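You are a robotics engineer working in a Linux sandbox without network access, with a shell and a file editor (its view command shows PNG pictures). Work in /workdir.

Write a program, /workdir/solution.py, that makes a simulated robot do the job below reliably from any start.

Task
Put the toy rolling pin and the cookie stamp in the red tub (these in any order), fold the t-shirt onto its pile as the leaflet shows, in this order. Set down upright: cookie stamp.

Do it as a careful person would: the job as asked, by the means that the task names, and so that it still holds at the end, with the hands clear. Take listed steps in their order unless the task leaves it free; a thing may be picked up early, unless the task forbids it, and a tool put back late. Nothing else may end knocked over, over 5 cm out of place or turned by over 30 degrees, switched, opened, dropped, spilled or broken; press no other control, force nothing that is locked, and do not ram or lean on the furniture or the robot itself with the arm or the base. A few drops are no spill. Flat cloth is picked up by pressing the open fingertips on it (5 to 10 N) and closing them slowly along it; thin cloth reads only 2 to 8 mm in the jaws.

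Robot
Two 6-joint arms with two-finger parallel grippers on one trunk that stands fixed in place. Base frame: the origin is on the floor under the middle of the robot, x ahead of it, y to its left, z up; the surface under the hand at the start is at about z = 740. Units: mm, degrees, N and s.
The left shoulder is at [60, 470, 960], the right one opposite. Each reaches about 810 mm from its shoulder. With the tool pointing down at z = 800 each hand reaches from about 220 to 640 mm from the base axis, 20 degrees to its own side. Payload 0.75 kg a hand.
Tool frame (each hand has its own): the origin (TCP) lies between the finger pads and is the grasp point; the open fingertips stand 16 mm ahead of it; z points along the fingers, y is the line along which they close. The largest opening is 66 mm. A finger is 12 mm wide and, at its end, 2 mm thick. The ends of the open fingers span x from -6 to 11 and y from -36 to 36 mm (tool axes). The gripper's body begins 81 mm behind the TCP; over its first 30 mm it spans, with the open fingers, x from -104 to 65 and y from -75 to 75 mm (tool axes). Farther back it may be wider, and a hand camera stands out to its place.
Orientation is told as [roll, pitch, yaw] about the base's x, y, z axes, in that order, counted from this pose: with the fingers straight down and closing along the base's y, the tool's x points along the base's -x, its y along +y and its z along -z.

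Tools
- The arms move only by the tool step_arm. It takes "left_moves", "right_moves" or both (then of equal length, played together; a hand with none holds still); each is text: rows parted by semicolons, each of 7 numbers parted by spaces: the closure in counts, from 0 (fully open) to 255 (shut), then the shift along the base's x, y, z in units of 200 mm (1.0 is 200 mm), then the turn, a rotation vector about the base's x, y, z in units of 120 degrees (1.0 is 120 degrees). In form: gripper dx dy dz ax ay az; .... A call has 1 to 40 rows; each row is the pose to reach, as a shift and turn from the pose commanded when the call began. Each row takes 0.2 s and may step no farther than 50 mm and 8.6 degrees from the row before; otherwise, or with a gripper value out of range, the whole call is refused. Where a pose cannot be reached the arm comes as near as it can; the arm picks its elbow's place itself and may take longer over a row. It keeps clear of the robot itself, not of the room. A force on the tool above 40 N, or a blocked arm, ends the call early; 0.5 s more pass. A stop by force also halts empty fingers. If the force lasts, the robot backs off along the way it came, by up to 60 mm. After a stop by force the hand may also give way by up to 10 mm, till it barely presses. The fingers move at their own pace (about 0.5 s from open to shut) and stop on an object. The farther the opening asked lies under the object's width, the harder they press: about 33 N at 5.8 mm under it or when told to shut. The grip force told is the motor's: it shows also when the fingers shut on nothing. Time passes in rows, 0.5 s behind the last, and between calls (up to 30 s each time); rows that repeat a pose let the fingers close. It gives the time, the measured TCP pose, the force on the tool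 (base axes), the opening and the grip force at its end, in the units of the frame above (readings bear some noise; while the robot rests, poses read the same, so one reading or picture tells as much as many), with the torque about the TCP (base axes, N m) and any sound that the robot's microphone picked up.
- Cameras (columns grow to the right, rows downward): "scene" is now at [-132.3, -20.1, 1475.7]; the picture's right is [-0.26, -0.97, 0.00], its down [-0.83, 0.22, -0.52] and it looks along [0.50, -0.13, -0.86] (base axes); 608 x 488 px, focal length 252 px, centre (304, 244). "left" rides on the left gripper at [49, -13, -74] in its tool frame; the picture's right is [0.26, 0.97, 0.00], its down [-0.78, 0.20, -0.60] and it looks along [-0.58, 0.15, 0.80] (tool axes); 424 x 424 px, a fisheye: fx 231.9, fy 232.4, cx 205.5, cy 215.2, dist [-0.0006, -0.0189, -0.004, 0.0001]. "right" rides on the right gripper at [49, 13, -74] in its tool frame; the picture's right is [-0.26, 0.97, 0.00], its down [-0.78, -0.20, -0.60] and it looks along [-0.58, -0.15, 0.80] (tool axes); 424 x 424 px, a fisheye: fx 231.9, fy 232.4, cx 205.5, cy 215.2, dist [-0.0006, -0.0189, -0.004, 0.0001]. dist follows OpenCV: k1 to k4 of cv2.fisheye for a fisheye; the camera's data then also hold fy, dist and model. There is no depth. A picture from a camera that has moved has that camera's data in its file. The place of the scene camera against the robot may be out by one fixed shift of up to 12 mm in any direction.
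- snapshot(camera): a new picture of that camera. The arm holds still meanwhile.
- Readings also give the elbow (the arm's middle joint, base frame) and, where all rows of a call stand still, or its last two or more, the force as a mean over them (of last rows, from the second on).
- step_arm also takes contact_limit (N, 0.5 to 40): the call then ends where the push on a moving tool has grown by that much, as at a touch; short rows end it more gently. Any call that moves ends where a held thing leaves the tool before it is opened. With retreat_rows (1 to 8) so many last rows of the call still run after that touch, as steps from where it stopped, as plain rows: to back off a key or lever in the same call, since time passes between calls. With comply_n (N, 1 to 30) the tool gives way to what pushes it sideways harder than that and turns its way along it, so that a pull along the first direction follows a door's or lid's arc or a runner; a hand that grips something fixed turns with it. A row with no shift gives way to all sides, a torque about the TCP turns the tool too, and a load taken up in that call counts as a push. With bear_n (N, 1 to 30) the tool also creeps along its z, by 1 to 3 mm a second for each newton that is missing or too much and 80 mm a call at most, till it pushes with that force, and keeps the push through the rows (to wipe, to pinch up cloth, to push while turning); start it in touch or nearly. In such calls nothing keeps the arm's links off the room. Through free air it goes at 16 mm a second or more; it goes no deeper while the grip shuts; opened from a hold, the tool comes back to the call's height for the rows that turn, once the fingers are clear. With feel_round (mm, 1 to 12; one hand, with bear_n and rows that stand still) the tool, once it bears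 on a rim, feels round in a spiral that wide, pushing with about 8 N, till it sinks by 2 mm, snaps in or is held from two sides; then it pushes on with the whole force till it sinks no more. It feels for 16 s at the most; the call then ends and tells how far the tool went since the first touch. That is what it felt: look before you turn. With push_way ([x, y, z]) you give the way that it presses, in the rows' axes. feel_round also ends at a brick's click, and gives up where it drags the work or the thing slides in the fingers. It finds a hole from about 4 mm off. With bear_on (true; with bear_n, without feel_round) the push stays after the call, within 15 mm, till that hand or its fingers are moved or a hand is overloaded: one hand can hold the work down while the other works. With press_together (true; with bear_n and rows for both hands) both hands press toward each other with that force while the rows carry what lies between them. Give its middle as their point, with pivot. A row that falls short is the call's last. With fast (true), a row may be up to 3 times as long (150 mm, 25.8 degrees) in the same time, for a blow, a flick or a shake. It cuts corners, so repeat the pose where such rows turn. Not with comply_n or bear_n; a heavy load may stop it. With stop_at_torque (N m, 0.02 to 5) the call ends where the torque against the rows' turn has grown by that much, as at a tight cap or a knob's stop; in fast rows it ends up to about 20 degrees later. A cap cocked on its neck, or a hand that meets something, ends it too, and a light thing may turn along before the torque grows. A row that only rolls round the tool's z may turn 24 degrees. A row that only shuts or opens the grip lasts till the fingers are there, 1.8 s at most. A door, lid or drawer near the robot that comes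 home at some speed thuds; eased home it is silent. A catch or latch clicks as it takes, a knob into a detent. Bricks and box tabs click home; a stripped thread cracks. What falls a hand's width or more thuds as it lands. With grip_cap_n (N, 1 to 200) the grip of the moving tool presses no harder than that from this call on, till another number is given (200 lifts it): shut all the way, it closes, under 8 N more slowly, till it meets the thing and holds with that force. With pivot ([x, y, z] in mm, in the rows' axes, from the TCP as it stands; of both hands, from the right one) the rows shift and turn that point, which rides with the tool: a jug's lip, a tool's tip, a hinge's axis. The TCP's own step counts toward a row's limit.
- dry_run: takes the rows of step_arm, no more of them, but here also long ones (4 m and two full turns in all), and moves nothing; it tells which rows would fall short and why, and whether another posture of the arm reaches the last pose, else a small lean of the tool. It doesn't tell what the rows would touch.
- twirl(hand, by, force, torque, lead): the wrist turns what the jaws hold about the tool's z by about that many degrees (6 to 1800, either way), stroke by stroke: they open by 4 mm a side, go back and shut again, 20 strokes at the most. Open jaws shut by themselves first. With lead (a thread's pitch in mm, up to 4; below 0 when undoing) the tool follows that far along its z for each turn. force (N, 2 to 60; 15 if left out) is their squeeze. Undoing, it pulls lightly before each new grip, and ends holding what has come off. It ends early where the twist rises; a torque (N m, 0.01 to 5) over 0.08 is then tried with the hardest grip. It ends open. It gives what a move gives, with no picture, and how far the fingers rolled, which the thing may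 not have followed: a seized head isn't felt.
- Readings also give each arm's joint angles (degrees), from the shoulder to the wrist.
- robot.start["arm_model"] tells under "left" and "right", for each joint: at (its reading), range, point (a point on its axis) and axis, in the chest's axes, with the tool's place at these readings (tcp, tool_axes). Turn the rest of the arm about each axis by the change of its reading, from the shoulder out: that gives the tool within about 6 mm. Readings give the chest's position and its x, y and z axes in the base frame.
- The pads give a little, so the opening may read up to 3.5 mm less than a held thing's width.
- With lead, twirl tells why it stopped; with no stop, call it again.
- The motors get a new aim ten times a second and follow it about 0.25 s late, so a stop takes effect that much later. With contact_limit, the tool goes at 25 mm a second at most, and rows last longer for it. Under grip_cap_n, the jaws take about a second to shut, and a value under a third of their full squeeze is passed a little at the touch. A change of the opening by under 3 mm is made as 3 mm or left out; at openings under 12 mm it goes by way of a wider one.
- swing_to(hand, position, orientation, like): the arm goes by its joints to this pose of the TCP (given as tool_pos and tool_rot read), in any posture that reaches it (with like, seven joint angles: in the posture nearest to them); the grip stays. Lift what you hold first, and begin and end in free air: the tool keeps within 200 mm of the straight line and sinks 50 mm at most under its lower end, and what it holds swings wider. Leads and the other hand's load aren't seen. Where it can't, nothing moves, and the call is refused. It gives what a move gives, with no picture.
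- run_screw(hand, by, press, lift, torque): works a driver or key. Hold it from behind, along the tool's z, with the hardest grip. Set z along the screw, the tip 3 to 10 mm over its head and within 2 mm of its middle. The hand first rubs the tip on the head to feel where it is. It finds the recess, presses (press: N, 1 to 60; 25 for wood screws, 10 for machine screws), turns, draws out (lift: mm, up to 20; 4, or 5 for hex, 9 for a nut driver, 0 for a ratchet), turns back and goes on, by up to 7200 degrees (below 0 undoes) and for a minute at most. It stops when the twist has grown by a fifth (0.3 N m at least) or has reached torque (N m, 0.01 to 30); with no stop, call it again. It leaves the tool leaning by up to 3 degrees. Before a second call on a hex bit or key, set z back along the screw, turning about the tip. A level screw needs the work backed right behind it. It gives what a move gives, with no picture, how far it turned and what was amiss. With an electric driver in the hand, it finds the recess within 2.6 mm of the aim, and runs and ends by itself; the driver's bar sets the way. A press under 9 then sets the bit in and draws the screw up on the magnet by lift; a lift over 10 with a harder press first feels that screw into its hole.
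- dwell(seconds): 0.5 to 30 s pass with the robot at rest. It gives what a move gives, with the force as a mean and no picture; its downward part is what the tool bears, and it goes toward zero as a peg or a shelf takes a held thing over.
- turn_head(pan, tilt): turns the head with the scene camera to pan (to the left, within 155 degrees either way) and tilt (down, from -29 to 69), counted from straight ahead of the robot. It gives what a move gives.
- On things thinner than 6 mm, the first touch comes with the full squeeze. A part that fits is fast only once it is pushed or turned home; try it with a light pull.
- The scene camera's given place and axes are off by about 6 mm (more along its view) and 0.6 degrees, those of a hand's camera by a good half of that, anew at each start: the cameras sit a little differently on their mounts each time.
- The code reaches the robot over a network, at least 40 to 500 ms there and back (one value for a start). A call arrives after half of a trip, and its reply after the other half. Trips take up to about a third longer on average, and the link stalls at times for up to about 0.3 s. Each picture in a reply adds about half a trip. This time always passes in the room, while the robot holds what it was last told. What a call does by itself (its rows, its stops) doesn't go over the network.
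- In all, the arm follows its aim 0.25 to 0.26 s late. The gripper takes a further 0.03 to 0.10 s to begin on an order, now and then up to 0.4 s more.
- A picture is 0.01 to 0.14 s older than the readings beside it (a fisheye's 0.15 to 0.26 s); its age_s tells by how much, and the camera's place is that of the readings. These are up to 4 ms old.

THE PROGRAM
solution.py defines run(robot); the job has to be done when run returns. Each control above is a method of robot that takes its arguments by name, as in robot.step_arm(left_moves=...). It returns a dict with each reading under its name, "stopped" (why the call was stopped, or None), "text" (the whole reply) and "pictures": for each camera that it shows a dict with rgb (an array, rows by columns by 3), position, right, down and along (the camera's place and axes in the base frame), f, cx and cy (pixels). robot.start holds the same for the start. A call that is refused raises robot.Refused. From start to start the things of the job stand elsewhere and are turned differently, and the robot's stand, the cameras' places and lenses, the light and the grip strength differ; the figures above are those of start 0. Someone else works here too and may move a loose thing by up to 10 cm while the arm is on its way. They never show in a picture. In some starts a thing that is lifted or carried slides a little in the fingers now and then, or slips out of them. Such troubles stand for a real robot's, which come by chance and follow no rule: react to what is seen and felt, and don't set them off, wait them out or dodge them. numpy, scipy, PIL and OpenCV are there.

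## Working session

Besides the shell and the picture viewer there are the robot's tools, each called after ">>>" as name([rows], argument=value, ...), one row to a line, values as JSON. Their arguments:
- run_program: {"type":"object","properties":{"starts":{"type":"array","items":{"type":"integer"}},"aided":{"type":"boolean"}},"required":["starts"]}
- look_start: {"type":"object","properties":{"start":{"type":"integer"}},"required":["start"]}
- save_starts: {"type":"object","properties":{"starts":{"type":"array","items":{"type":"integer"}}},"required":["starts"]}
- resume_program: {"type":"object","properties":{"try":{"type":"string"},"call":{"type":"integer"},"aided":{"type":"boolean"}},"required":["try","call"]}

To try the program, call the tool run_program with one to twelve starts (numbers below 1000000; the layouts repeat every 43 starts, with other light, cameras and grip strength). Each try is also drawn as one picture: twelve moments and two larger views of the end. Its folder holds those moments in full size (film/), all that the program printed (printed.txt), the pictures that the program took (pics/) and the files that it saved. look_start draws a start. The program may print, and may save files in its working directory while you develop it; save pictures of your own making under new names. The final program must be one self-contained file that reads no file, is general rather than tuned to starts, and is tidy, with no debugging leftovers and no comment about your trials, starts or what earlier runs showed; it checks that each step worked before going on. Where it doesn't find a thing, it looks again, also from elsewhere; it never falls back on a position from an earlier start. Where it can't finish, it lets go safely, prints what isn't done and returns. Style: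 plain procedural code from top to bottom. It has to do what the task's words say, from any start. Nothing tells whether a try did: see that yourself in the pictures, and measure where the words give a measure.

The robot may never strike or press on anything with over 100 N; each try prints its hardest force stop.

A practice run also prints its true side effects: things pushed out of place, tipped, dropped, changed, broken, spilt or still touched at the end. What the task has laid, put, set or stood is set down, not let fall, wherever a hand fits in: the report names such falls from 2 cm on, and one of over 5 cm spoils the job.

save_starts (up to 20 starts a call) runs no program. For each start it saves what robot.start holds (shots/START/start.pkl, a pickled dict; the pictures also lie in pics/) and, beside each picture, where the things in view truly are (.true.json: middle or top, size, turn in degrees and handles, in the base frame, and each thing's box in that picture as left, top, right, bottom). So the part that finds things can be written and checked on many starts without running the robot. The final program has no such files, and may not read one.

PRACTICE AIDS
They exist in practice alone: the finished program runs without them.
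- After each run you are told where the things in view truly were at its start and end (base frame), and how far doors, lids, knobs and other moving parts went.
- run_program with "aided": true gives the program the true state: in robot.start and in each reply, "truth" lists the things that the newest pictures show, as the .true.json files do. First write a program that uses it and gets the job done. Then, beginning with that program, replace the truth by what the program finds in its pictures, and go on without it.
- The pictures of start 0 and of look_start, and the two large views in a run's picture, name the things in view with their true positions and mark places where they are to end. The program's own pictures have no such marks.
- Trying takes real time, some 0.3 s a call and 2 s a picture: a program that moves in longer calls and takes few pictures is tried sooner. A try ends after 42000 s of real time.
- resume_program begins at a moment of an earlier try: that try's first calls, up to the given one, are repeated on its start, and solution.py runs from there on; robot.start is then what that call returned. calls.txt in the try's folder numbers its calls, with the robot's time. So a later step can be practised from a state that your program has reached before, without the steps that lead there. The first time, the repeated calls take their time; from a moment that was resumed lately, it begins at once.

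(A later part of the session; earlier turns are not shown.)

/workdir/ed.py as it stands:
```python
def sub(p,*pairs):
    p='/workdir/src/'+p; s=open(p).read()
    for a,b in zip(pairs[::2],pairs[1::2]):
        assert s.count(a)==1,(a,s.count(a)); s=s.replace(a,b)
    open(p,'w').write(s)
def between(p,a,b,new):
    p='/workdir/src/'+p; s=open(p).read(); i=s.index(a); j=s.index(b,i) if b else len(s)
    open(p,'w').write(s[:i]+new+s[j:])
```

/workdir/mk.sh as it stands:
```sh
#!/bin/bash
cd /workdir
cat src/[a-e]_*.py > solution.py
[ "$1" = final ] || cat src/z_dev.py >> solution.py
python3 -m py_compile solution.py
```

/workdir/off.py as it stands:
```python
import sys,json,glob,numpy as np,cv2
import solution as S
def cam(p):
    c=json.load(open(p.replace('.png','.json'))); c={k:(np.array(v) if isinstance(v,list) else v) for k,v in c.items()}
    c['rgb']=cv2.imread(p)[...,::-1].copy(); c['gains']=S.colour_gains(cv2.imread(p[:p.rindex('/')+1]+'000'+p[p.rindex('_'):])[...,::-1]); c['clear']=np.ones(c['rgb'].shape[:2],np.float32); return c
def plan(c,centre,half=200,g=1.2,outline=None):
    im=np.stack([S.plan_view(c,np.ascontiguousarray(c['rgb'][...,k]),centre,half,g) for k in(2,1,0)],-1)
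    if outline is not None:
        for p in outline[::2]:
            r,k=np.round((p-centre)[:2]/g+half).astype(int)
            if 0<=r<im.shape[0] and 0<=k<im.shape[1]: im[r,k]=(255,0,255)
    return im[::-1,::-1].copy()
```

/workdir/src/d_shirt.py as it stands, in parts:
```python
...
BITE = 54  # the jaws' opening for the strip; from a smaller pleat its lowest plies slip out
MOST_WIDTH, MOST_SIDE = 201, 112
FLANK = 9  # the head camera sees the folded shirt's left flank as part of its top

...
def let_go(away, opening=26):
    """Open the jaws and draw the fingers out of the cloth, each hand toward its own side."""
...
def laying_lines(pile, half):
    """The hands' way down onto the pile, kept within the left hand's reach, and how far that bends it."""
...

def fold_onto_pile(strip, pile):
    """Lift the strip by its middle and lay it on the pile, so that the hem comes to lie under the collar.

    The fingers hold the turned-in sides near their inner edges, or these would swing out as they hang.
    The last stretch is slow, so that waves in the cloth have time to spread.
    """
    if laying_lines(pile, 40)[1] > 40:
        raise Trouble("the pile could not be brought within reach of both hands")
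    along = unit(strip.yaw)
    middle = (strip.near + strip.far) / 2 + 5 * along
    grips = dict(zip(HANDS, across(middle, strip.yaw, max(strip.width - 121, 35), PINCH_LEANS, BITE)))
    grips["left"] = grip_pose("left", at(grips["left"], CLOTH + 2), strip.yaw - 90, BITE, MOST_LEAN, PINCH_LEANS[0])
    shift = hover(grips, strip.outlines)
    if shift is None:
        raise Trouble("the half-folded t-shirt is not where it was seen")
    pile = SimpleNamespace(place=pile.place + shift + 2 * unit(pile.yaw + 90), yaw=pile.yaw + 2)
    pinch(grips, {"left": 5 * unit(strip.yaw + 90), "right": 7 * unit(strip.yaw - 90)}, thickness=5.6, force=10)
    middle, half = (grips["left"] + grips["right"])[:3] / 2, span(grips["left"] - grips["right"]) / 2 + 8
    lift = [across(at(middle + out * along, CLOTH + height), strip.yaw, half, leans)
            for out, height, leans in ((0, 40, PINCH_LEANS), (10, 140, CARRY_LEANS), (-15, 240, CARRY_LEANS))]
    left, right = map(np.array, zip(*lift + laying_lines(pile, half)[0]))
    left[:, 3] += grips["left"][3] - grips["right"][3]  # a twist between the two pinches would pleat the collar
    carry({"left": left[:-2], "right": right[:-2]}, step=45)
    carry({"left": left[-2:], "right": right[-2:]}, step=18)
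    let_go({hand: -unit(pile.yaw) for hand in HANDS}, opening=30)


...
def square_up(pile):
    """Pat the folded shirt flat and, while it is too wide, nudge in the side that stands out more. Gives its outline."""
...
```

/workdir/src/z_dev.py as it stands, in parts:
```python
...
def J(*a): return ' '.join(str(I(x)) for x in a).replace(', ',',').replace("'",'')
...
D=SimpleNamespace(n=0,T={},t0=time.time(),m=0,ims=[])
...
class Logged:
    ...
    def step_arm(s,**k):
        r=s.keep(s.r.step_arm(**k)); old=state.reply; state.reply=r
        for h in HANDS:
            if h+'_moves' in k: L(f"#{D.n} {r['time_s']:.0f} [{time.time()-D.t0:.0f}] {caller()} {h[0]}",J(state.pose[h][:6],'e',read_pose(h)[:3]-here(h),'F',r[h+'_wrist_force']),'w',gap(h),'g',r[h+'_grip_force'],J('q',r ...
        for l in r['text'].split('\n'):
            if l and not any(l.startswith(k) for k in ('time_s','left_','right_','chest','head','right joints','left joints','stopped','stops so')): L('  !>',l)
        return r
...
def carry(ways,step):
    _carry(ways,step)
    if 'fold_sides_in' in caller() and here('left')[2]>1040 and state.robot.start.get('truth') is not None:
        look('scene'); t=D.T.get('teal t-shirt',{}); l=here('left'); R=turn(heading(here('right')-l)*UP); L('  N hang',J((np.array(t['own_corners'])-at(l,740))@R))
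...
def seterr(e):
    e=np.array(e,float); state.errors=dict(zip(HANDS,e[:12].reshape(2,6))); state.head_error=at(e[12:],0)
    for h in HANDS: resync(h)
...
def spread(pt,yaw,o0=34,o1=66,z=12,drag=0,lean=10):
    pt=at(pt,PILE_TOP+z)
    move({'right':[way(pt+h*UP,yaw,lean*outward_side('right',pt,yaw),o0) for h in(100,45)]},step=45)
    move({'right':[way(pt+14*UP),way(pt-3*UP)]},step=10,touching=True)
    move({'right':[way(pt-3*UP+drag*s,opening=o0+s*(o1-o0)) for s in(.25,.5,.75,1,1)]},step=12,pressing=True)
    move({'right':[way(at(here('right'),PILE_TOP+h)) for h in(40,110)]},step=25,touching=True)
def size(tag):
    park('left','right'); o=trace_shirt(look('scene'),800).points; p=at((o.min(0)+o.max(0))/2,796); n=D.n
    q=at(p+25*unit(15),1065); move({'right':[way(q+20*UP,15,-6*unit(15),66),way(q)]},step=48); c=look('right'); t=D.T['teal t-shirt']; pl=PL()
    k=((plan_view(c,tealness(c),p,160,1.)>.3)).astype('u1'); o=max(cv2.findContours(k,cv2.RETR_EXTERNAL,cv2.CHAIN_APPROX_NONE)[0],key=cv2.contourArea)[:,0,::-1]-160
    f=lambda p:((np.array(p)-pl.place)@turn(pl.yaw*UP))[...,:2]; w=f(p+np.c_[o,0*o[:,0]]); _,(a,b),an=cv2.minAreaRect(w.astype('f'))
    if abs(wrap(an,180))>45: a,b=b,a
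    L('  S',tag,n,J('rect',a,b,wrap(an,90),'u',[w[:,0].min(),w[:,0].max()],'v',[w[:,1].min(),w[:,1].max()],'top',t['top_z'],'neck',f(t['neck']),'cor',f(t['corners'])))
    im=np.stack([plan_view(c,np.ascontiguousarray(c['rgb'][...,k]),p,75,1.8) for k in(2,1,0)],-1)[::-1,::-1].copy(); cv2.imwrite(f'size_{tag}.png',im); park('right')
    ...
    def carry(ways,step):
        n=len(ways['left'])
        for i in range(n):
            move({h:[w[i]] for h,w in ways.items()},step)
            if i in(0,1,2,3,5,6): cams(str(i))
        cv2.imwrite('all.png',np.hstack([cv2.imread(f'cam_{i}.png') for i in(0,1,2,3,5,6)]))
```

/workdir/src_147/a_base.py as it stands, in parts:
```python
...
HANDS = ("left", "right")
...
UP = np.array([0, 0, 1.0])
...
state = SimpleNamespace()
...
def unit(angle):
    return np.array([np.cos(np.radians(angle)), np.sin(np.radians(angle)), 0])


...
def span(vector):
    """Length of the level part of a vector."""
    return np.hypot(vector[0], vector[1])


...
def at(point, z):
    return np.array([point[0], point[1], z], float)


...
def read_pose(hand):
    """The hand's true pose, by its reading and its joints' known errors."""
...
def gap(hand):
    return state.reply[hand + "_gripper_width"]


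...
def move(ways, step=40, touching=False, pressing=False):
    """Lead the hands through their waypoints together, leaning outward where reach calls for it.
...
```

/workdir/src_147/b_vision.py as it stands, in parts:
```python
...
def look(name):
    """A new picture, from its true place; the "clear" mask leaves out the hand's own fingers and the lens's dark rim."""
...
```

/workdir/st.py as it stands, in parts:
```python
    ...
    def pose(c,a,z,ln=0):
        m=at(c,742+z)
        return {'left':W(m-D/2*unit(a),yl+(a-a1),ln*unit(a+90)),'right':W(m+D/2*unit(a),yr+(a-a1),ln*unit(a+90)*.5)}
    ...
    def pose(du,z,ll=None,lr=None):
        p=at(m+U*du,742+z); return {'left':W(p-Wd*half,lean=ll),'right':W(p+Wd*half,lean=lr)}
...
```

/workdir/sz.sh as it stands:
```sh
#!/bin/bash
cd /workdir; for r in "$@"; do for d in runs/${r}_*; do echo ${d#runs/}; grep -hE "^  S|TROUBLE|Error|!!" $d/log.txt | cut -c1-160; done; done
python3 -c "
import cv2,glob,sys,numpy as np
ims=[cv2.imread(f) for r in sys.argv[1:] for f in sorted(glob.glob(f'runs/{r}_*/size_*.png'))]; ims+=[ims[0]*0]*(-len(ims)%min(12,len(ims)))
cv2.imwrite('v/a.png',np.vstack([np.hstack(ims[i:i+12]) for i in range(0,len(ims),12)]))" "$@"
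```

```bash
cd /workdir && grep -E "^  E|^  B|^  P|^  S|N folded|N held|N hang" runs/150_start352/log.txt; awk '/  B /{f=1} f' runs/150_start352/log.txt | sed 's/ q .*//' | head -32; grep "feel_down" runs/150_start352/log.txt | sed 's/ q .*//' | head -16;  grep -E "fold_sides_in|close_on" runs/150_start352/log.txt | sed 's/ q .*//' | head
```

```text
  E [-1.42,0.2,-0.17,4.68,-0.25,-4.83,0.34,-0.43,0.05,-0.71,-0.89,-1.19,12.21,1.95]
  N hang [[-18,0,309],[-27,-14,162],[275,-17,69],[296,32,231]]
  N held 0 160 161
  N hang [[-18,4,308],[-26,0,161],[275,0,69],[297,25,231]]
  N held 0 145 152
  N hang [[-18,5,311],[-26,2,164],[275,-4,73],[297,27,236]]
  N held 0 148 149
  N folded -14 149 381
  P home 78 [465,-550,750] -13 [461,-554,770] -10
  P work 108 [379,-226,750] 18 [371,-228,770] 18
  B 108 [-1.42,0.2,-0.17,4.68,-0.25,-4.83,0.34,-0.43,0.05,-0.71,-0.89,-1.19,12.21,1.95]
  N folded -14 149 381
  S 3 119 rect 191 181 3 u [-97,97] v [-88,94] top 820 neck [87,1] cor [[-83,79],[-86,-75],[92,-73],[80,87]]
  P back 170 [469,-545,750] -9 [466,-539,770] -9
  S 4 171 rect 197 183 2 u [-100,98] v [-86,98] top 813 neck [90,3] cor [[-88,-81],[84,-84],[80,90],[-86,79]]
  B 108 [-1.42,0.2,-0.17,4.68,-0.25,-4.83,0.34,-0.43,0.05,-0.71,-0.89,-1.19,12.21,1.95]
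  N folded -14 149 381
  ! near hover<fold_onto_pile 14 15 151 [2,2]
#110 236 [710] hover<fold_onto_pile l [465,1,800,-104,-6,-24] e [-1,3,-3] F [-1,1,3] w 54.7 g 0.1
#110 236 [710] hover<fold_onto_pile r [448,-67,795,-104,5,19] e [-4,-4,-7] F [-3,-3,1] w 53.6 g 0.2
  M33 #111 hover<fold_onto_pile [469,5,752] -2 d [4,3] fit 0.89
  M34 #112 hover<fold_onto_pile [452,-71,752] 1 d [4,-4] fit 0.79
  ! near press<pinch 1 6 151 [2,2]
#113 240 [729] press<pinch l [469,2,742,-104,-6,-24] e [5,-5,10] F [-10,9,8] w 54.7 g 0.0
#113 240 [729] press<pinch r [452,-66,742,-104,5,19] e [2,4,5] F [-4,-2,2] w 53.6 g 0.0
  ! near pinch<fold_onto_pile 0 8 151 [2,2]
#114 242 [773] pinch<fold_onto_pile l [469,2,744,-104,-6,-24] e [7,-7,9] F [0,0,6] w 7.0 g 15.5
#114 242 [773] pinch<fold_onto_pile r [452,-66,733,-104,5,19] e [5,8,8] F [-2,-1,6] w 7.1 g 9.4
  ! near carry<carry 0 17 159 [2,2]
#115 246 [844] carry<carry l [398,-172,909,-69,16,-39] e [3,-4,5] F [-8,11,-1] w 6.7 g 14.8
#115 246 [844] carry<carry r [429,-253,909,-69,-10,27] e [0,9,7] F [5,7,-2] w 7.0 g 8.9
#116 250 [904] carry<carry l [297,-210,803,-69,13,-35] e [2,-2,4] F [4,-10,3] w 6.8 g 15.0
#116 250 [904] carry<carry r [328,-291,803,-69,-10,27] e [-4,2,1] F [-2,13,2] w 7.0 g 8.9
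#117 252 [946] let_go<fold_onto_pile l [265,-180,918,-69,13,-35] e [-3,4,-7] F [5,-13,0] w 29.8 g 0.0
#117 252 [946] let_go<fold_onto_pile r [319,-291,918,-69,-10,27] e [8,-7,-1] F [1,0,-4] w 29.9 g 0.0
#118 256 [949] park<size l [300,440,980,0,0,0] e [-1,0,-5] F [0,0,-5] w 29.8 g 0.0
#118 256 [949] park<size r [300,-620,980,0,0,0] e [7,-7,-2] F [-5,2,-2] w 29.9 g 0.1
#120 260 [952] size<fold_shirt r [401,-215,1065,15,-6,-2] e [-2,-3,8] F [6,4,3] w 65.9 g 0.0
  S 3 119 rect 191 181 3 u [-97,97] v [-88,94] top 820 neck [87,1] cor [[-83,79],[-86,-75],[92,-73],[80,87]]
#122 263 [954] park<size r [300,-620,980,0,0,0] e [2,2,-8] F [1,0,3] w 65.9 g 0.0
#124 272 [1021] pat_flat<square_up r [289,-205,841,19,0,0] e [63,22,-25] F [1,1,3] w 26.2 g 0.1
#125 281 [1129] pat_flat<square_up r [289,-205,841,19,0,0] e [18,-50,-2] F [-1,0,-4] w 26.2 g 0.0
#126 284 [1149] pat_flat<square_up r [289,-205,841,19,0,0] e [-1,1,-1] F [0,0,-5] w 26.2 g 0.1
#127 287 [1151] park<search r [300,-620,980,0,0,0] e [-2,0,-2] F [-4,1,-3] w 26.2 g 0.1
#129 291 [1155] push_pile<steer_pile r [322,-111,793,-71,10,-28] e [-1,-2,2] F [1,2,3] w 66.0 g 0.1
#130 293 [1156] feel_down<push_pile r [322,-111,748,-71,10,-28] e [-2,-2,-2] F [-3,-7,2] w 66.0 g 0.1
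#131 294 [1157] feel_down<push_pile r [322,-111,744,-71,10,-28] e [-1,-1,-2] F [-4,-9,5] w 66.0 g 0.0
#80 167 [656] feel_down<push_pile r [472,-657,748,81,2,15] e [0,1,-1] F [0,-1,2] w 65.6 g 0.1
#81 168 [657] feel_down<push_pile r [472,-657,744,81,2,15] e [0,1,-1] F [0,0,4] w 65.6 g 0.1
#82 169 [657] feel_down<push_pile r [472,-657,740,81,2,15] e [0,2,-1] F [0,0,2] w 65.6 g 0.0
#83 170 [658] feel_down<push_pile r [472,-657,736,81,2,15] e [0,2,2] F [-6,3,9] w 65.3 g 0.1
#88 184 [669] feel_down<push_pile r [497,-554,748,98,-2,15] e [0,0,-1] F [1,-1,3] w 65.6 g 0.0
#89 185 [670] feel_down<push_pile r [497,-554,744,98,-2,15] e [-1,1,-2] F [0,0,2] w 65.6 g 0.1
#90 186 [671] feel_down<push_pile r [497,-554,740,98,-2,15] e [-1,1,-1] F [-2,0,5] w 65.4 g 0.0
#91 187 [671] feel_down<push_pile r [497,-554,736,98,-2,15] e [-1,1,3] F [-7,2,12] w 65.3 g 0.2
#96 203 [684] feel_down<push_pile r [441,-459,748,108,-5,14] e [0,1,-4] F [0,-1,3] w 65.6 g 0.1
#97 204 [684] feel_down<push_pile r [441,-459,744,108,-5,14] e [-1,1,-5] F [-1,0,2] w 65.6 g 0.0
#98 205 [685] feel_down<push_pile r [441,-459,740,108,-5,14] e [-1,1,-1] F [-3,-2,12] w 66.0 g 0.5
#103 220 [698] feel_down<push_pile r [396,-397,748,109,-5,14] e [-1,1,-2] F [1,0,3] w 65.6 g 0.0
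#104 221 [699] feel_down<push_pile r [396,-397,744,109,-5,14] e [-2,1,-3] F [-1,-1,3] w 65.6 g 0.0
#105 222 [699] feel_down<push_pile r [396,-397,740,109,-5,14] e [-1,1,0] F [-4,-2,14] w 66.0 g 1.2
#130 293 [1156] feel_down<push_pile r [322,-111,748,-71,10,-28] e [-2,-2,-2] F [-3,-7,2] w 66.0 g 0.1
#131 294 [1157] feel_down<push_pile r [322,-111,744,-71,10,-28] e [-1,-1,-2] F [-4,-9,5] w 66.0 g 0.0
#22 45 [35] close_on<pick l [467,95,774,-43,10,-9] e [-1,2,-3] F [-2,2,3] w 27.1 g 23.3
#38 72 [62] close_on<pick l [320,86,747,-79,2,-13] e [-1,-3,-2] F [-5,6,5] w 29.6 g 23.3
#75 156 [649] let_go<fold_sides_in l [309,102,875,-17,9,-23] e [2,1,0] F [-2,2,-4] w 25.7 g 0.1
#75 156 [649] let_go<fold_sides_in r [595,-10,875,6,33,27] e [2,1,1] F [11,8,-1] w 25.4 g 0.1
```

```bash
cd /workdir && for i in 1 2; do echo "print([l for l in state.reply['text'].split(chr(10)) if any(k in l for k in ('tool_pos','tool_rot','wrist_force','gripper_w','grip_force'))]); cams('a'); t=D.T['teal t-shirt']; print(J(t['own_corners'],t['neck']))" > q/j$i; done; python3 - <<'E'
from off import *
ims=[]
for d,n in (('147_start352','122'),):
    c=cam(f'runs/{d}/pics/{n}_scene.png'); ims.append(plan(c,S.at((430,-120),750),150,1.8))
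ims.append(cv2.resize(cv2.imread('runs/148_start352/cam_a.png')[:300],(301,301)))
ims.append(cv2.resize(cv2.imread('runs/148_start352/cam_a.png')[300:600],(301,301)))
ims.append(cv2.resize(cv2.imread('runs/148_start352/cam_a.png')[600:],(301,301)))
cv2.imwrite('v/a.png',np.hstack(ims))
E
```

```text
(no output)
```

>>> resume_program(try="147_start352", call=104, aided=true)

```text
start 352: the program ran to its end; ended at 215 s after 6 calls; force stops 0; side effects: kid pile was pushed out of place; kid tee is still touched; picture: runs/151_start352/film.png
truly, at the start (base frame, mm): toy rolling pin middle [320.0, 84.0, 756.0], turned -79.0 degrees; kid tub top [505.0, 210.0, 744.0], turned -90.0 degrees; cookie stamp middle [463.0, 95.0, 771.0], turned -94.0 degrees; teal t-shirt middle [505.0, -140.0, 742.0], its own corners (two of the hem, then the upper outer ends) [[287.0, -7.0, 742.0], [314.0, -307.0, 743.0], [626.0, -360.0, 743.0], [586.0, 99.0, 743.0]], the middle of its top edge [684.0, -124.0, 742.0], 100% lying open; red tub middle [505.0, 210.0, 762.0], turned -90.0 degrees
truly, at the end (base frame, mm): toy rolling pin middle [506.0, 194.0, 760.0], turned 4.0 degrees; kid tub top [505.0, 205.0, 744.0], turned -90.0 degrees; cookie stamp middle [437.0, 220.0, 775.0], turned -83.0 degrees; teal t-shirt middle [471.0, -32.0, 748.0], its own corners (two of the hem, then the upper outer ends) [[287.0, 36.0, 742.0], [268.0, -1.0, 742.0], [572.0, -2.0, 741.0], [573.0, -105.0, 753.0]], the middle of its top edge [631.0, -80.0, 742.0], 49% lying open; folded yellow t-shirt middle [370.0, -228.0, 770.0], turned -72.0 degrees; folded pink t-shirt middle [378.0, -228.0, 750.0], turned -73.0 degrees; red tub middle [505.0, 205.0, 762.0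], turned -90.0 degrees
truly, parts that move: white pastry box inner wall turns from 90 (shut) to 0 (open) degrees: 0 at the start, 0 to 0 on the way, 0 at the end; white pastry box right front ear turns from 90 (shut) to 0 (open) degrees: -0 at the start, -0 to -0 on the way, -0 at the end; white pastry box wall top turns from 90 (shut) to 0 (open) degrees: -0 at the start, -0 to -0 on the way, -0 at the end; white pastry box front wall turns from 90 (shut) to 0 (open) degrees: -0 at the start, -0 to -0 on the way, -0 at the end; white pastry box left front ear turns from 90 (shut) to 0 (open) degrees: -0 at the start, -0 to -0 on the way, -0 at the end
['left_tool_pos: [471.3, 6.4, 770.1]', 'left_tool_rot: [0.0, -28.5, -105.3]', 'left_wrist_force: [-9.9, 9.3, 8.1]', 'left_gripper_width: 54.5', 'left_grip_force: 0.0', 'right_tool_pos: [449.2, -67.1, 766.2]', 'right_tool_rot: [-1.9, 19.7, -105.7]', 'right_wrist_force: [-5.6, -5.0, 2.9]', 'right_gripper_width: 53.6', 'right_grip_force: 0.1']
[[287,36,742],[268,-1,742],[572,-2,741],[573,-105,753]] [631,-80,742]
```

>>> resume_program(try="147_start352", call=105, aided=true)

```text
start 352: the program ran to its end; ended at 218 s after 6 calls; force stops 0; side effects: kid pile was pushed out of place; kid tee is still touched; picture: runs/152_start352/film.png
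truly, at the start (base frame, mm): toy rolling pin middle [320.0, 84.0, 756.0], turned -79.0 degrees; kid tub top [505.0, 210.0, 744.0], turned -90.0 degrees; cookie stamp middle [463.0, 95.0, 771.0], turned -94.0 degrees; teal t-shirt middle [505.0, -140.0, 742.0], its own corners (two of the hem, then the upper outer ends) [[287.0, -7.0, 742.0], [314.0, -307.0, 743.0], [626.0, -360.0, 743.0], [586.0, 99.0, 743.0]], the middle of its top edge [684.0, -124.0, 742.0], 100% lying open; red tub middle [505.0, 210.0, 762.0], turned -90.0 degrees
truly, at the end (base frame, mm): toy rolling pin middle [506.0, 194.0, 760.0], turned 4.0 degrees; kid tub top [505.0, 205.0, 744.0], turned -90.0 degrees; cookie stamp middle [437.0, 220.0, 775.0], turned -83.0 degrees; teal t-shirt middle [474.0, -32.0, 748.0], its own corners (two of the hem, then the upper outer ends) [[312.0, 32.0, 742.0], [288.0, -6.0, 742.0], [562.0, 1.0, 741.0], [566.0, -102.0, 753.0]], the middle of its top edge [622.0, -76.0, 742.0], 43% lying open; folded pink t-shirt middle [378.0, -228.0, 750.0], turned -73.0 degrees; folded yellow t-shirt middle [370.0, -228.0, 770.0], turned -72.0 degrees; red tub middle [505.0, 205.0, 762.0], turned -90.0 degrees
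['left_tool_pos: [474.7, 3.6, 770.0]', 'left_tool_rot: [0.8, -28.9, -105.2]', 'left_wrist_force: [-4.7, 3.5, 6.7]', 'left_gripper_width: 6.6', 'left_grip_force: 10.5', 'right_tool_pos: [453.7, -63.3, 761.2]', 'right_tool_rot: [-1.2, 21.1, -105.9]', 'right_wrist_force: [0.4, 0.2, 6.6]', 'right_gripper_width: 7.4', 'right_grip_force: 7.7']
[[312,32,742],[288,-6,742],[562,1,741],[566,-102,753]] [622,-76,742]
```

View /workdir/v/a.png

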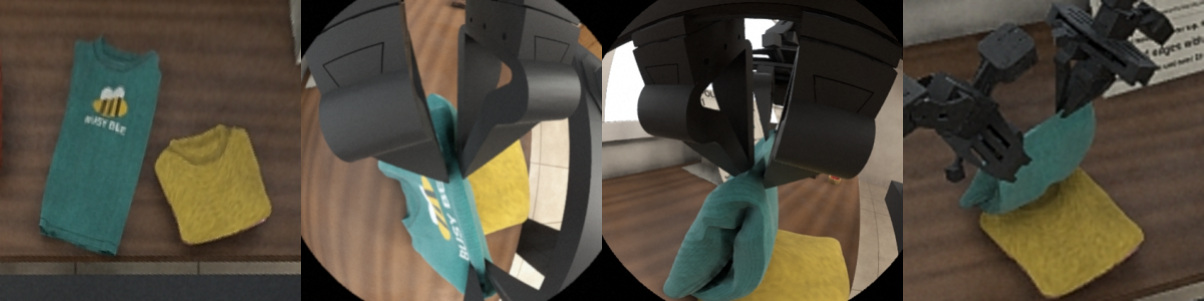

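```bash
cd /workdir && ls q && cat > tens.py <<'E'
import re,sys,glob,json,numpy as np
for r in sys.argv[1:]:
  for d in sorted(glob.glob(f'runs/{r}_*')):
    try: t=open(d+'/log.txt').read()
    except OSError: continue
    if 'pinch<fold_onto' not in t: continue
    t=t[t.index('pinch<fold_onto')-30:]; t=t[:t.index('let_go')] if 'let_go' in t else t
    last={}; out=[]
    rows=re.findall(r'#(\d+) .*?\] (\S+) ([lr]) (\[.*?\]) e (\[.*?\]) F (\[.*?\]) w ([\d.]+)(?: g ([\d.]+))?',t)
    for i,(n,c,h,p,e,F,w,g) in enumerate(rows):
        if 'press' in c: continue
        last[h]=(np.array(json.loads(p))[:3],np.array(json.loads(e)),w,g)
        if len(last)==2 and (i+1==len(rows) or rows[i+1][0]!=n) and ('carry' in c or 'carry' in rows[min(i+1,len(rows)-1)][1]):
            l,rr=last['l'],last['r']
            out.append(f"{np.linalg.norm((l[0]-rr[0])[:2]):.0f}/{np.linalg.norm((l[0]+l[1]-rr[0]-rr[1])[:2]):.0f} w{l[2]},{rr[2]}"+(f" g{float(l[3]):.0f},{float(rr[3]):.0f}" if g else ''))
    s=re.findall(r'S 3 \d+ (.*?) cor',open(d+'/log.txt').read())
    print(d[5:],' | '.join(out),*s)
E
python3 tens.py 146 150 145 144 143
```

```text
146_start265 70/51 w6.6,8.8 | 87/72 w6.3,5.2 | 87/79 w6.3,5.2 rect 203 167 5 u [-96,105] v [-83,93] top 817 neck [99,1]
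146_start30 82/72 w7.0,6.6 | 99/89 w6.7,6.2 | 99/95 w6.7,6.4 rect 193 196 0 u [-96,97] v [-91,104] top 822 neck [95,30]
146_start301 83/70 w8.2,7.1 | 100/91 w8.2,6.8 | 100/98 w8.2,6.8 rect 198 204 3 u [-101,100] v [-99,108] top 817 neck [95,12]
146_start308 84/67 w6.7,6.2 | 102/88 w6.6,6.1 | 102/95 w6.6,6.1 rect 195 197 5 u [-97,101] v [-97,104] top 816 neck [84,-7]
146_start311 87/78 w7.3,7.0 | 103/96 w7.0,6.8 | 103/102 w7.0,6.8 rect 200 198 1 u [-98,102] v [-97,101] top 816 neck [99,-5]
146_start312 87/73 w7.0,7.3 | 103/93 w6.5,7.0 | 103/102 w6.5,7.0 rect 200 202 -4 u [-103,100] v [-107,96] top 827 neck [96,5]
146_start314 69/61 w7.2,6.8 | 86/71 w7.2,6.5 | 86/82 w6.9,6.4 rect 196 167 6 u [-96,109] v [-79,91] top 819 neck [96,10]
146_start317 85/73 w8.1,7.7 | 102/93 w5.1,7.5 | 102/98 w5.3,7.5 rect 199 183 2 u [-106,92] v [-89,98] top 817 neck [84,6]
146_start318 81/69 w6.6,7.8 | 97/88 w6.3,7.7 | 97/95 w6.3,7.7 rect 200 206 -3 u [-102,103] v [-103,102] top 819 neck [98,-1]
146_start320 77/70 w6.6,6.3 | 93/85 w6.3,5.9 | 92/92 w6.3,6.3 rect 198 176 -5 u [-103,98] v [-93,85] top 816 neck [94,-9]
146_start334 80/71 w6.8,7.2 | 96/87 w6.4,7.2 | 96/94 w6.4,7.2 rect 196 182 0 u [-111,86] v [-85,97] top 814 neck [86,8]
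146_start336 86/74 w7.8,7.8 | 101/94 w7.5,7.5 | 102/100 w7.5,7.5 rect 196 196 0 u [-99,97] v [-96,100] top 819 neck [94,2]
150_start352 70/56 w7.0,7.1 g16,9 | 87/74 w6.7,7.0 g15,9 | 87/81 w6.8,7.0 g15,9 rect 191 181 3 u [-97,97] v [-88,94] top 820 neck [87,1]
145_start30 77/69 w7.4,7.0 | 86/79 w7.0,6.6 | 86/86 w7.4,6.6 rect 195 194 -4 u [-92,106] v [-102,93] top 833 neck [101,10]
144_start30 77/68 w7.5,6.6 | 97/87 w7.2,6.1 | 97/100 w6.9,6.1 rect 197 200 0 u [-94,104] v [-107,93] top 819 neck [102,9]
143_start30 77/68 w7.4,7.7 | 87/80 w7.0,6.6 | 88/88 w7.0,6.7 rect 193 197 -1 u [-95,99] v [-103,95] top 826 neck [87,12]
```

```bash
cd /workdir && cat >> src/z_dev.py <<'E'
def raw_lay(spread):
    pts=[(-16*i,-14.5*i) for i in range(1,5)]+[(-64-11*i,-58-12*i) for i in range(1,5)]
    rows={h+'_moves':';'.join('255 %.5f %.5f %.5f 0 0 0'%tuple((u*unit(21)+(z-6)*UP+s*spread*unit(111))/200) for u,z in pts) for h,s in(('left',1),('right',-1))}
    state.reply=state.robot.step_arm(**rows); look('scene'); t=D.T['teal t-shirt']
    print(spread,state.reply['stopped'],gap('left'),gap('right'),state.reply['right_grip_force'],J(span(read_pose('left')-read_pose('right')),t['neck']))
E
./mk.sh; echo "raw_lay(6.5)" > q/j1; echo "raw_lay(0)" > q/j2
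```

```text
(no output)
```

>>> resume_program(try="147_start352", call=106, aided=true)

```text
start 352: the program ran to its end; ended at 223 s after 5 calls; force stops 0; side effects: kid pile was pushed out of place; kid tee is still touched; picture: runs/153_start352/film.png
truly, at the start (base frame, mm): toy rolling pin middle [320.0, 84.0, 756.0], turned -79.0 degrees; kid tub top [505.0, 210.0, 744.0], turned -90.0 degrees; cookie stamp middle [463.0, 95.0, 771.0], turned -94.0 degrees; teal t-shirt middle [505.0, -140.0, 742.0], its own corners (two of the hem, then the upper outer ends) [[287.0, -7.0, 742.0], [314.0, -307.0, 743.0], [626.0, -360.0, 743.0], [586.0, 99.0, 743.0]], the middle of its top edge [684.0, -124.0, 742.0], 100% lying open; red tub middle [505.0, 210.0, 762.0], turned -90.0 degrees
truly, at the end (base frame, mm): toy rolling pin middle [506.0, 194.0, 760.0], turned 4.0 degrees; kid tub top [505.0, 205.0, 744.0], turned -90.0 degrees; cookie stamp middle [437.0, 220.0, 775.0], turned -83.0 degrees; teal t-shirt middle [404.0, -211.0, 801.0], its own corners (two of the hem, then the upper outer ends) [[450.0, -167.0, 783.0], [481.0, -241.0, 780.0], [440.0, -200.0, 791.0], [460.0, -219.0, 790.0]], the middle of its top edge [484.0, -199.0, 745.0], 23% lying open; folded yellow t-shirt middle [370.0, -228.0, 770.0], turned -72.0 degrees; folded pink t-shirt middle [378.0, -228.0, 750.0], turned -73.0 degrees; red tub middle [505.0, 205.0, 762.0], turned -90.0 degrees
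6.5 stopped in row 4 (right hand): the held thing left the tool; the commanded pose is now the measured one 6.2 0.0 18.9 99 [484,-199,745]
```

>>> resume_program(try="147_start352", call=106, aided=true)

```text
start 352: the program ran to its end; ended at 224 s after 5 calls; force stops 0; side effects: kid pile was pushed out of place; kid tee is still touched; picture: runs/154_start352/film.png
truly, at the start (base frame, mm): toy rolling pin middle [320.0, 84.0, 756.0], turned -79.0 degrees; kid tub top [505.0, 210.0, 744.0], turned -90.0 degrees; cookie stamp middle [463.0, 95.0, 771.0], turned -94.0 degrees; teal t-shirt middle [505.0, -140.0, 742.0], its own corners (two of the hem, then the upper outer ends) [[287.0, -7.0, 742.0], [314.0, -307.0, 743.0], [626.0, -360.0, 743.0], [586.0, 99.0, 743.0]], the middle of its top edge [684.0, -124.0, 742.0], 100% lying open; red tub middle [505.0, 210.0, 762.0], turned -90.0 degrees
truly, at the end (base frame, mm): toy rolling pin middle [506.0, 194.0, 760.0], turned 4.0 degrees; kid tub top [505.0, 205.0, 744.0], turned -90.0 degrees; cookie stamp middle [437.0, 220.0, 775.0], turned -83.0 degrees; teal t-shirt middle [371.0, -230.0, 796.0], its own corners (two of the hem, then the upper outer ends) [[429.0, -167.0, 786.0], [463.0, -250.0, 790.0], [417.0, -208.0, 794.0], [435.0, -228.0, 796.0]], the middle of its top edge [468.0, -200.0, 781.0], 27% lying open; folded yellow t-shirt middle [370.0, -228.0, 770.0], turned -72.0 degrees; folded pink t-shirt middle [378.0, -228.0, 750.0], turned -73.0 degrees; jam tart middle [365.0, -715.0, 750.0], turned -90.0 degrees; chocolate brownie middle [455.0, -715.0, 751.0], turned -95.0 degrees
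0 None 6.5 6.7 5.7 75 [468,-200,781]
```

```bash
cd /workdir && ls src && python3 - <<'E'
from ed import *
f=[x for x in __import__('os').listdir('src') if 'def fold_onto_pile' in open('src/'+x).read()][0]; print(f)
sub(f,
'''    middle, half = (grips["left"] + grips["right"])[:3] / 2, span(grips["left"] - grips["right"]) / 2 + 8
''','''    stretch = min(MOST_STRETCH, *(STRETCH_PER_NEWTON * state.reply[hand + "_grip_force"] for hand in HANDS))
    middle, half = (grips["left"] + grips["right"])[:3] / 2, span(grips["left"] - grips["right"]) / 2 + stretch
''',
'''    carry({"left": left[-2:], "right": right[-2:]}, step=18)
''','''    if not move({"left": left[-2:], "right": right[-2:]}, step=18):
        move({"left": left[-1:], "right": right[-1:]}, step=18)
''',
'''MOST_WIDTH, MOST_SIDE''' + ''' = 201, 112
''','''MOST_STRETCH, STRETCH_PER_NEWTON = 8, 0.55  # each hand draws the fold taut, as far as the weaker grip bears it
MOST_WIDTH, MOST_SIDE = 201, 112
''',
'''    The last stretch is slow, so that waves in the cloth have time to spread.
''','''    The last part is slow, so that waves in the cloth have time to spread; one hand alone can finish it.
''')
E
cat >> src/z_dev.py <<'E'
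def one_hand(e):
    seterr(e)
    for h in HANDS: state.pose[h][6]=0
    look('scene'); p=SimpleNamespace(place=np.array([370,-228,768.]),yaw=18); q=SimpleNamespace(place=p.place+2*unit(108),yaw=21)
    l,r=laying_lines(q,43)[0][-1]; move({'left':[l],'right':[r]},step=18); let_go({hand: -unit(21) for hand in HANDS}, opening=30); size('3'); square_up(p); size('4')
E
./mk.sh; echo "one_hand([-1.42,0.2,-0.17,4.68,-0.25,-4.83,0.34,-0.43,0.05,-0.71,-0.89,-1.19,12.21,1.95])" > q/j1
```

```text
a_base.py
b_vision.py
c_calib.py
c_toys.py
d_shirt.py
e_run.py
z_dev.py
d_shirt.py
```

>>> resume_program(try="147_start352", call=107, aided=true)

```text
start 352: the program ran to its end; ended at 270 s after 21 calls; force stops 0; side effects: kid pile was pushed out of place; picture: runs/155_start352/film.png
truly, at the start (base frame, mm): toy rolling pin middle [320.0, 84.0, 756.0], turned -79.0 degrees; kid tub top [505.0, 210.0, 744.0], turned -90.0 degrees; cookie stamp middle [463.0, 95.0, 771.0], turned -94.0 degrees; teal t-shirt middle [505.0, -140.0, 742.0], its own corners (two of the hem, then the upper outer ends) [[287.0, -7.0, 742.0], [314.0, -307.0, 743.0], [626.0, -360.0, 743.0], [586.0, 99.0, 743.0]], the middle of its top edge [684.0, -124.0, 742.0], 100% lying open; red tub middle [505.0, 210.0, 762.0], turned -90.0 degrees
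truly, at the end (base frame, mm): toy rolling pin middle [506.0, 194.0, 760.0], turned 4.0 degrees; kid tub top [505.0, 205.0, 744.0], turned -90.0 degrees; cookie stamp middle [437.0, 220.0, 775.0], turned -83.0 degrees; teal t-shirt middle [368.0, -219.0, 792.0], its own corners (two of the hem, then the upper outer ends) [[427.0, -156.0, 787.0], [463.0, -243.0, 789.0], [416.0, -200.0, 792.0], [432.0, -217.0, 793.0]], the middle of its top edge [463.0, -183.0, 780.0], 29% lying open; jam tart middle [365.0, -715.0, 750.0], turned -90.0 degrees; chocolate brownie middle [455.0, -715.0, 751.0], turned -95.0 degrees; hexagon cake middle [345.0, 610.0, 758.0], turned -90.0 degrees; honey bun middle [365.0, -800.0, 752.0], turned -90.0 degrees; cake square middle [455.0, -800.0, 752.0], turned -86.0 degrees; red tub middle [505.0, 205.0, 762.0], turned -90.0 degrees; white pastry box inner wall middle [440.0, -902.0, 741.0], turned to 0.0 degrees (shut 90.0, open 0.0); low wooden block middle [450.0, 720.0, 753.0], turned -90.0 degrees; white pastry box right front ear middle [334.0, -956.0, 741.0], turned to -0.0 degrees (shut 90.0, open 0.0); white pastry box wall top middle [440.0, -929.0, 741.0], turned to -0.0 degrees (shut 90.0, open 0.0); white pastry box front wall middle [440.0, -957.0, 741.0], turned to -0.0 degrees (shut 90.0, open 0.0)
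truly, parts that move: white pastry box inner wall turns from 90 (shut) to 0 (open) degrees: 0 at the start, 0 to 0 on the way, 0 at the end; white pastry box right front ear turns from 90 (shut) to 0 (open) degrees: -0 at the start, -0 to -0 on the way, -0 at the end; white pastry box wall top turns from 90 (shut) to 0 (open) degrees: -0 at the start, -0 to -0 on the way, -0 at the end; white pastry box front wall turns from 90 (shut) to 0 (open) degrees: -0 at the start, -0 to -0 on the way, -0 at the end
```

```bash
cd /workdir && ./sz.sh 155
```

```text
155_start352
  S 3 5 rect 200 199 7 u [-103,108] v [-82,115] top 829 neck [102,13] cor [[-95,83],[-73,-68],[83,-77],[75,110]]
  S 4 15 rect 203 198 6 u [-105,108] v [-82,115] top 819 neck [102,14] cor [[-96,84],[-78,-66],[90,-69],[80,106]]
```

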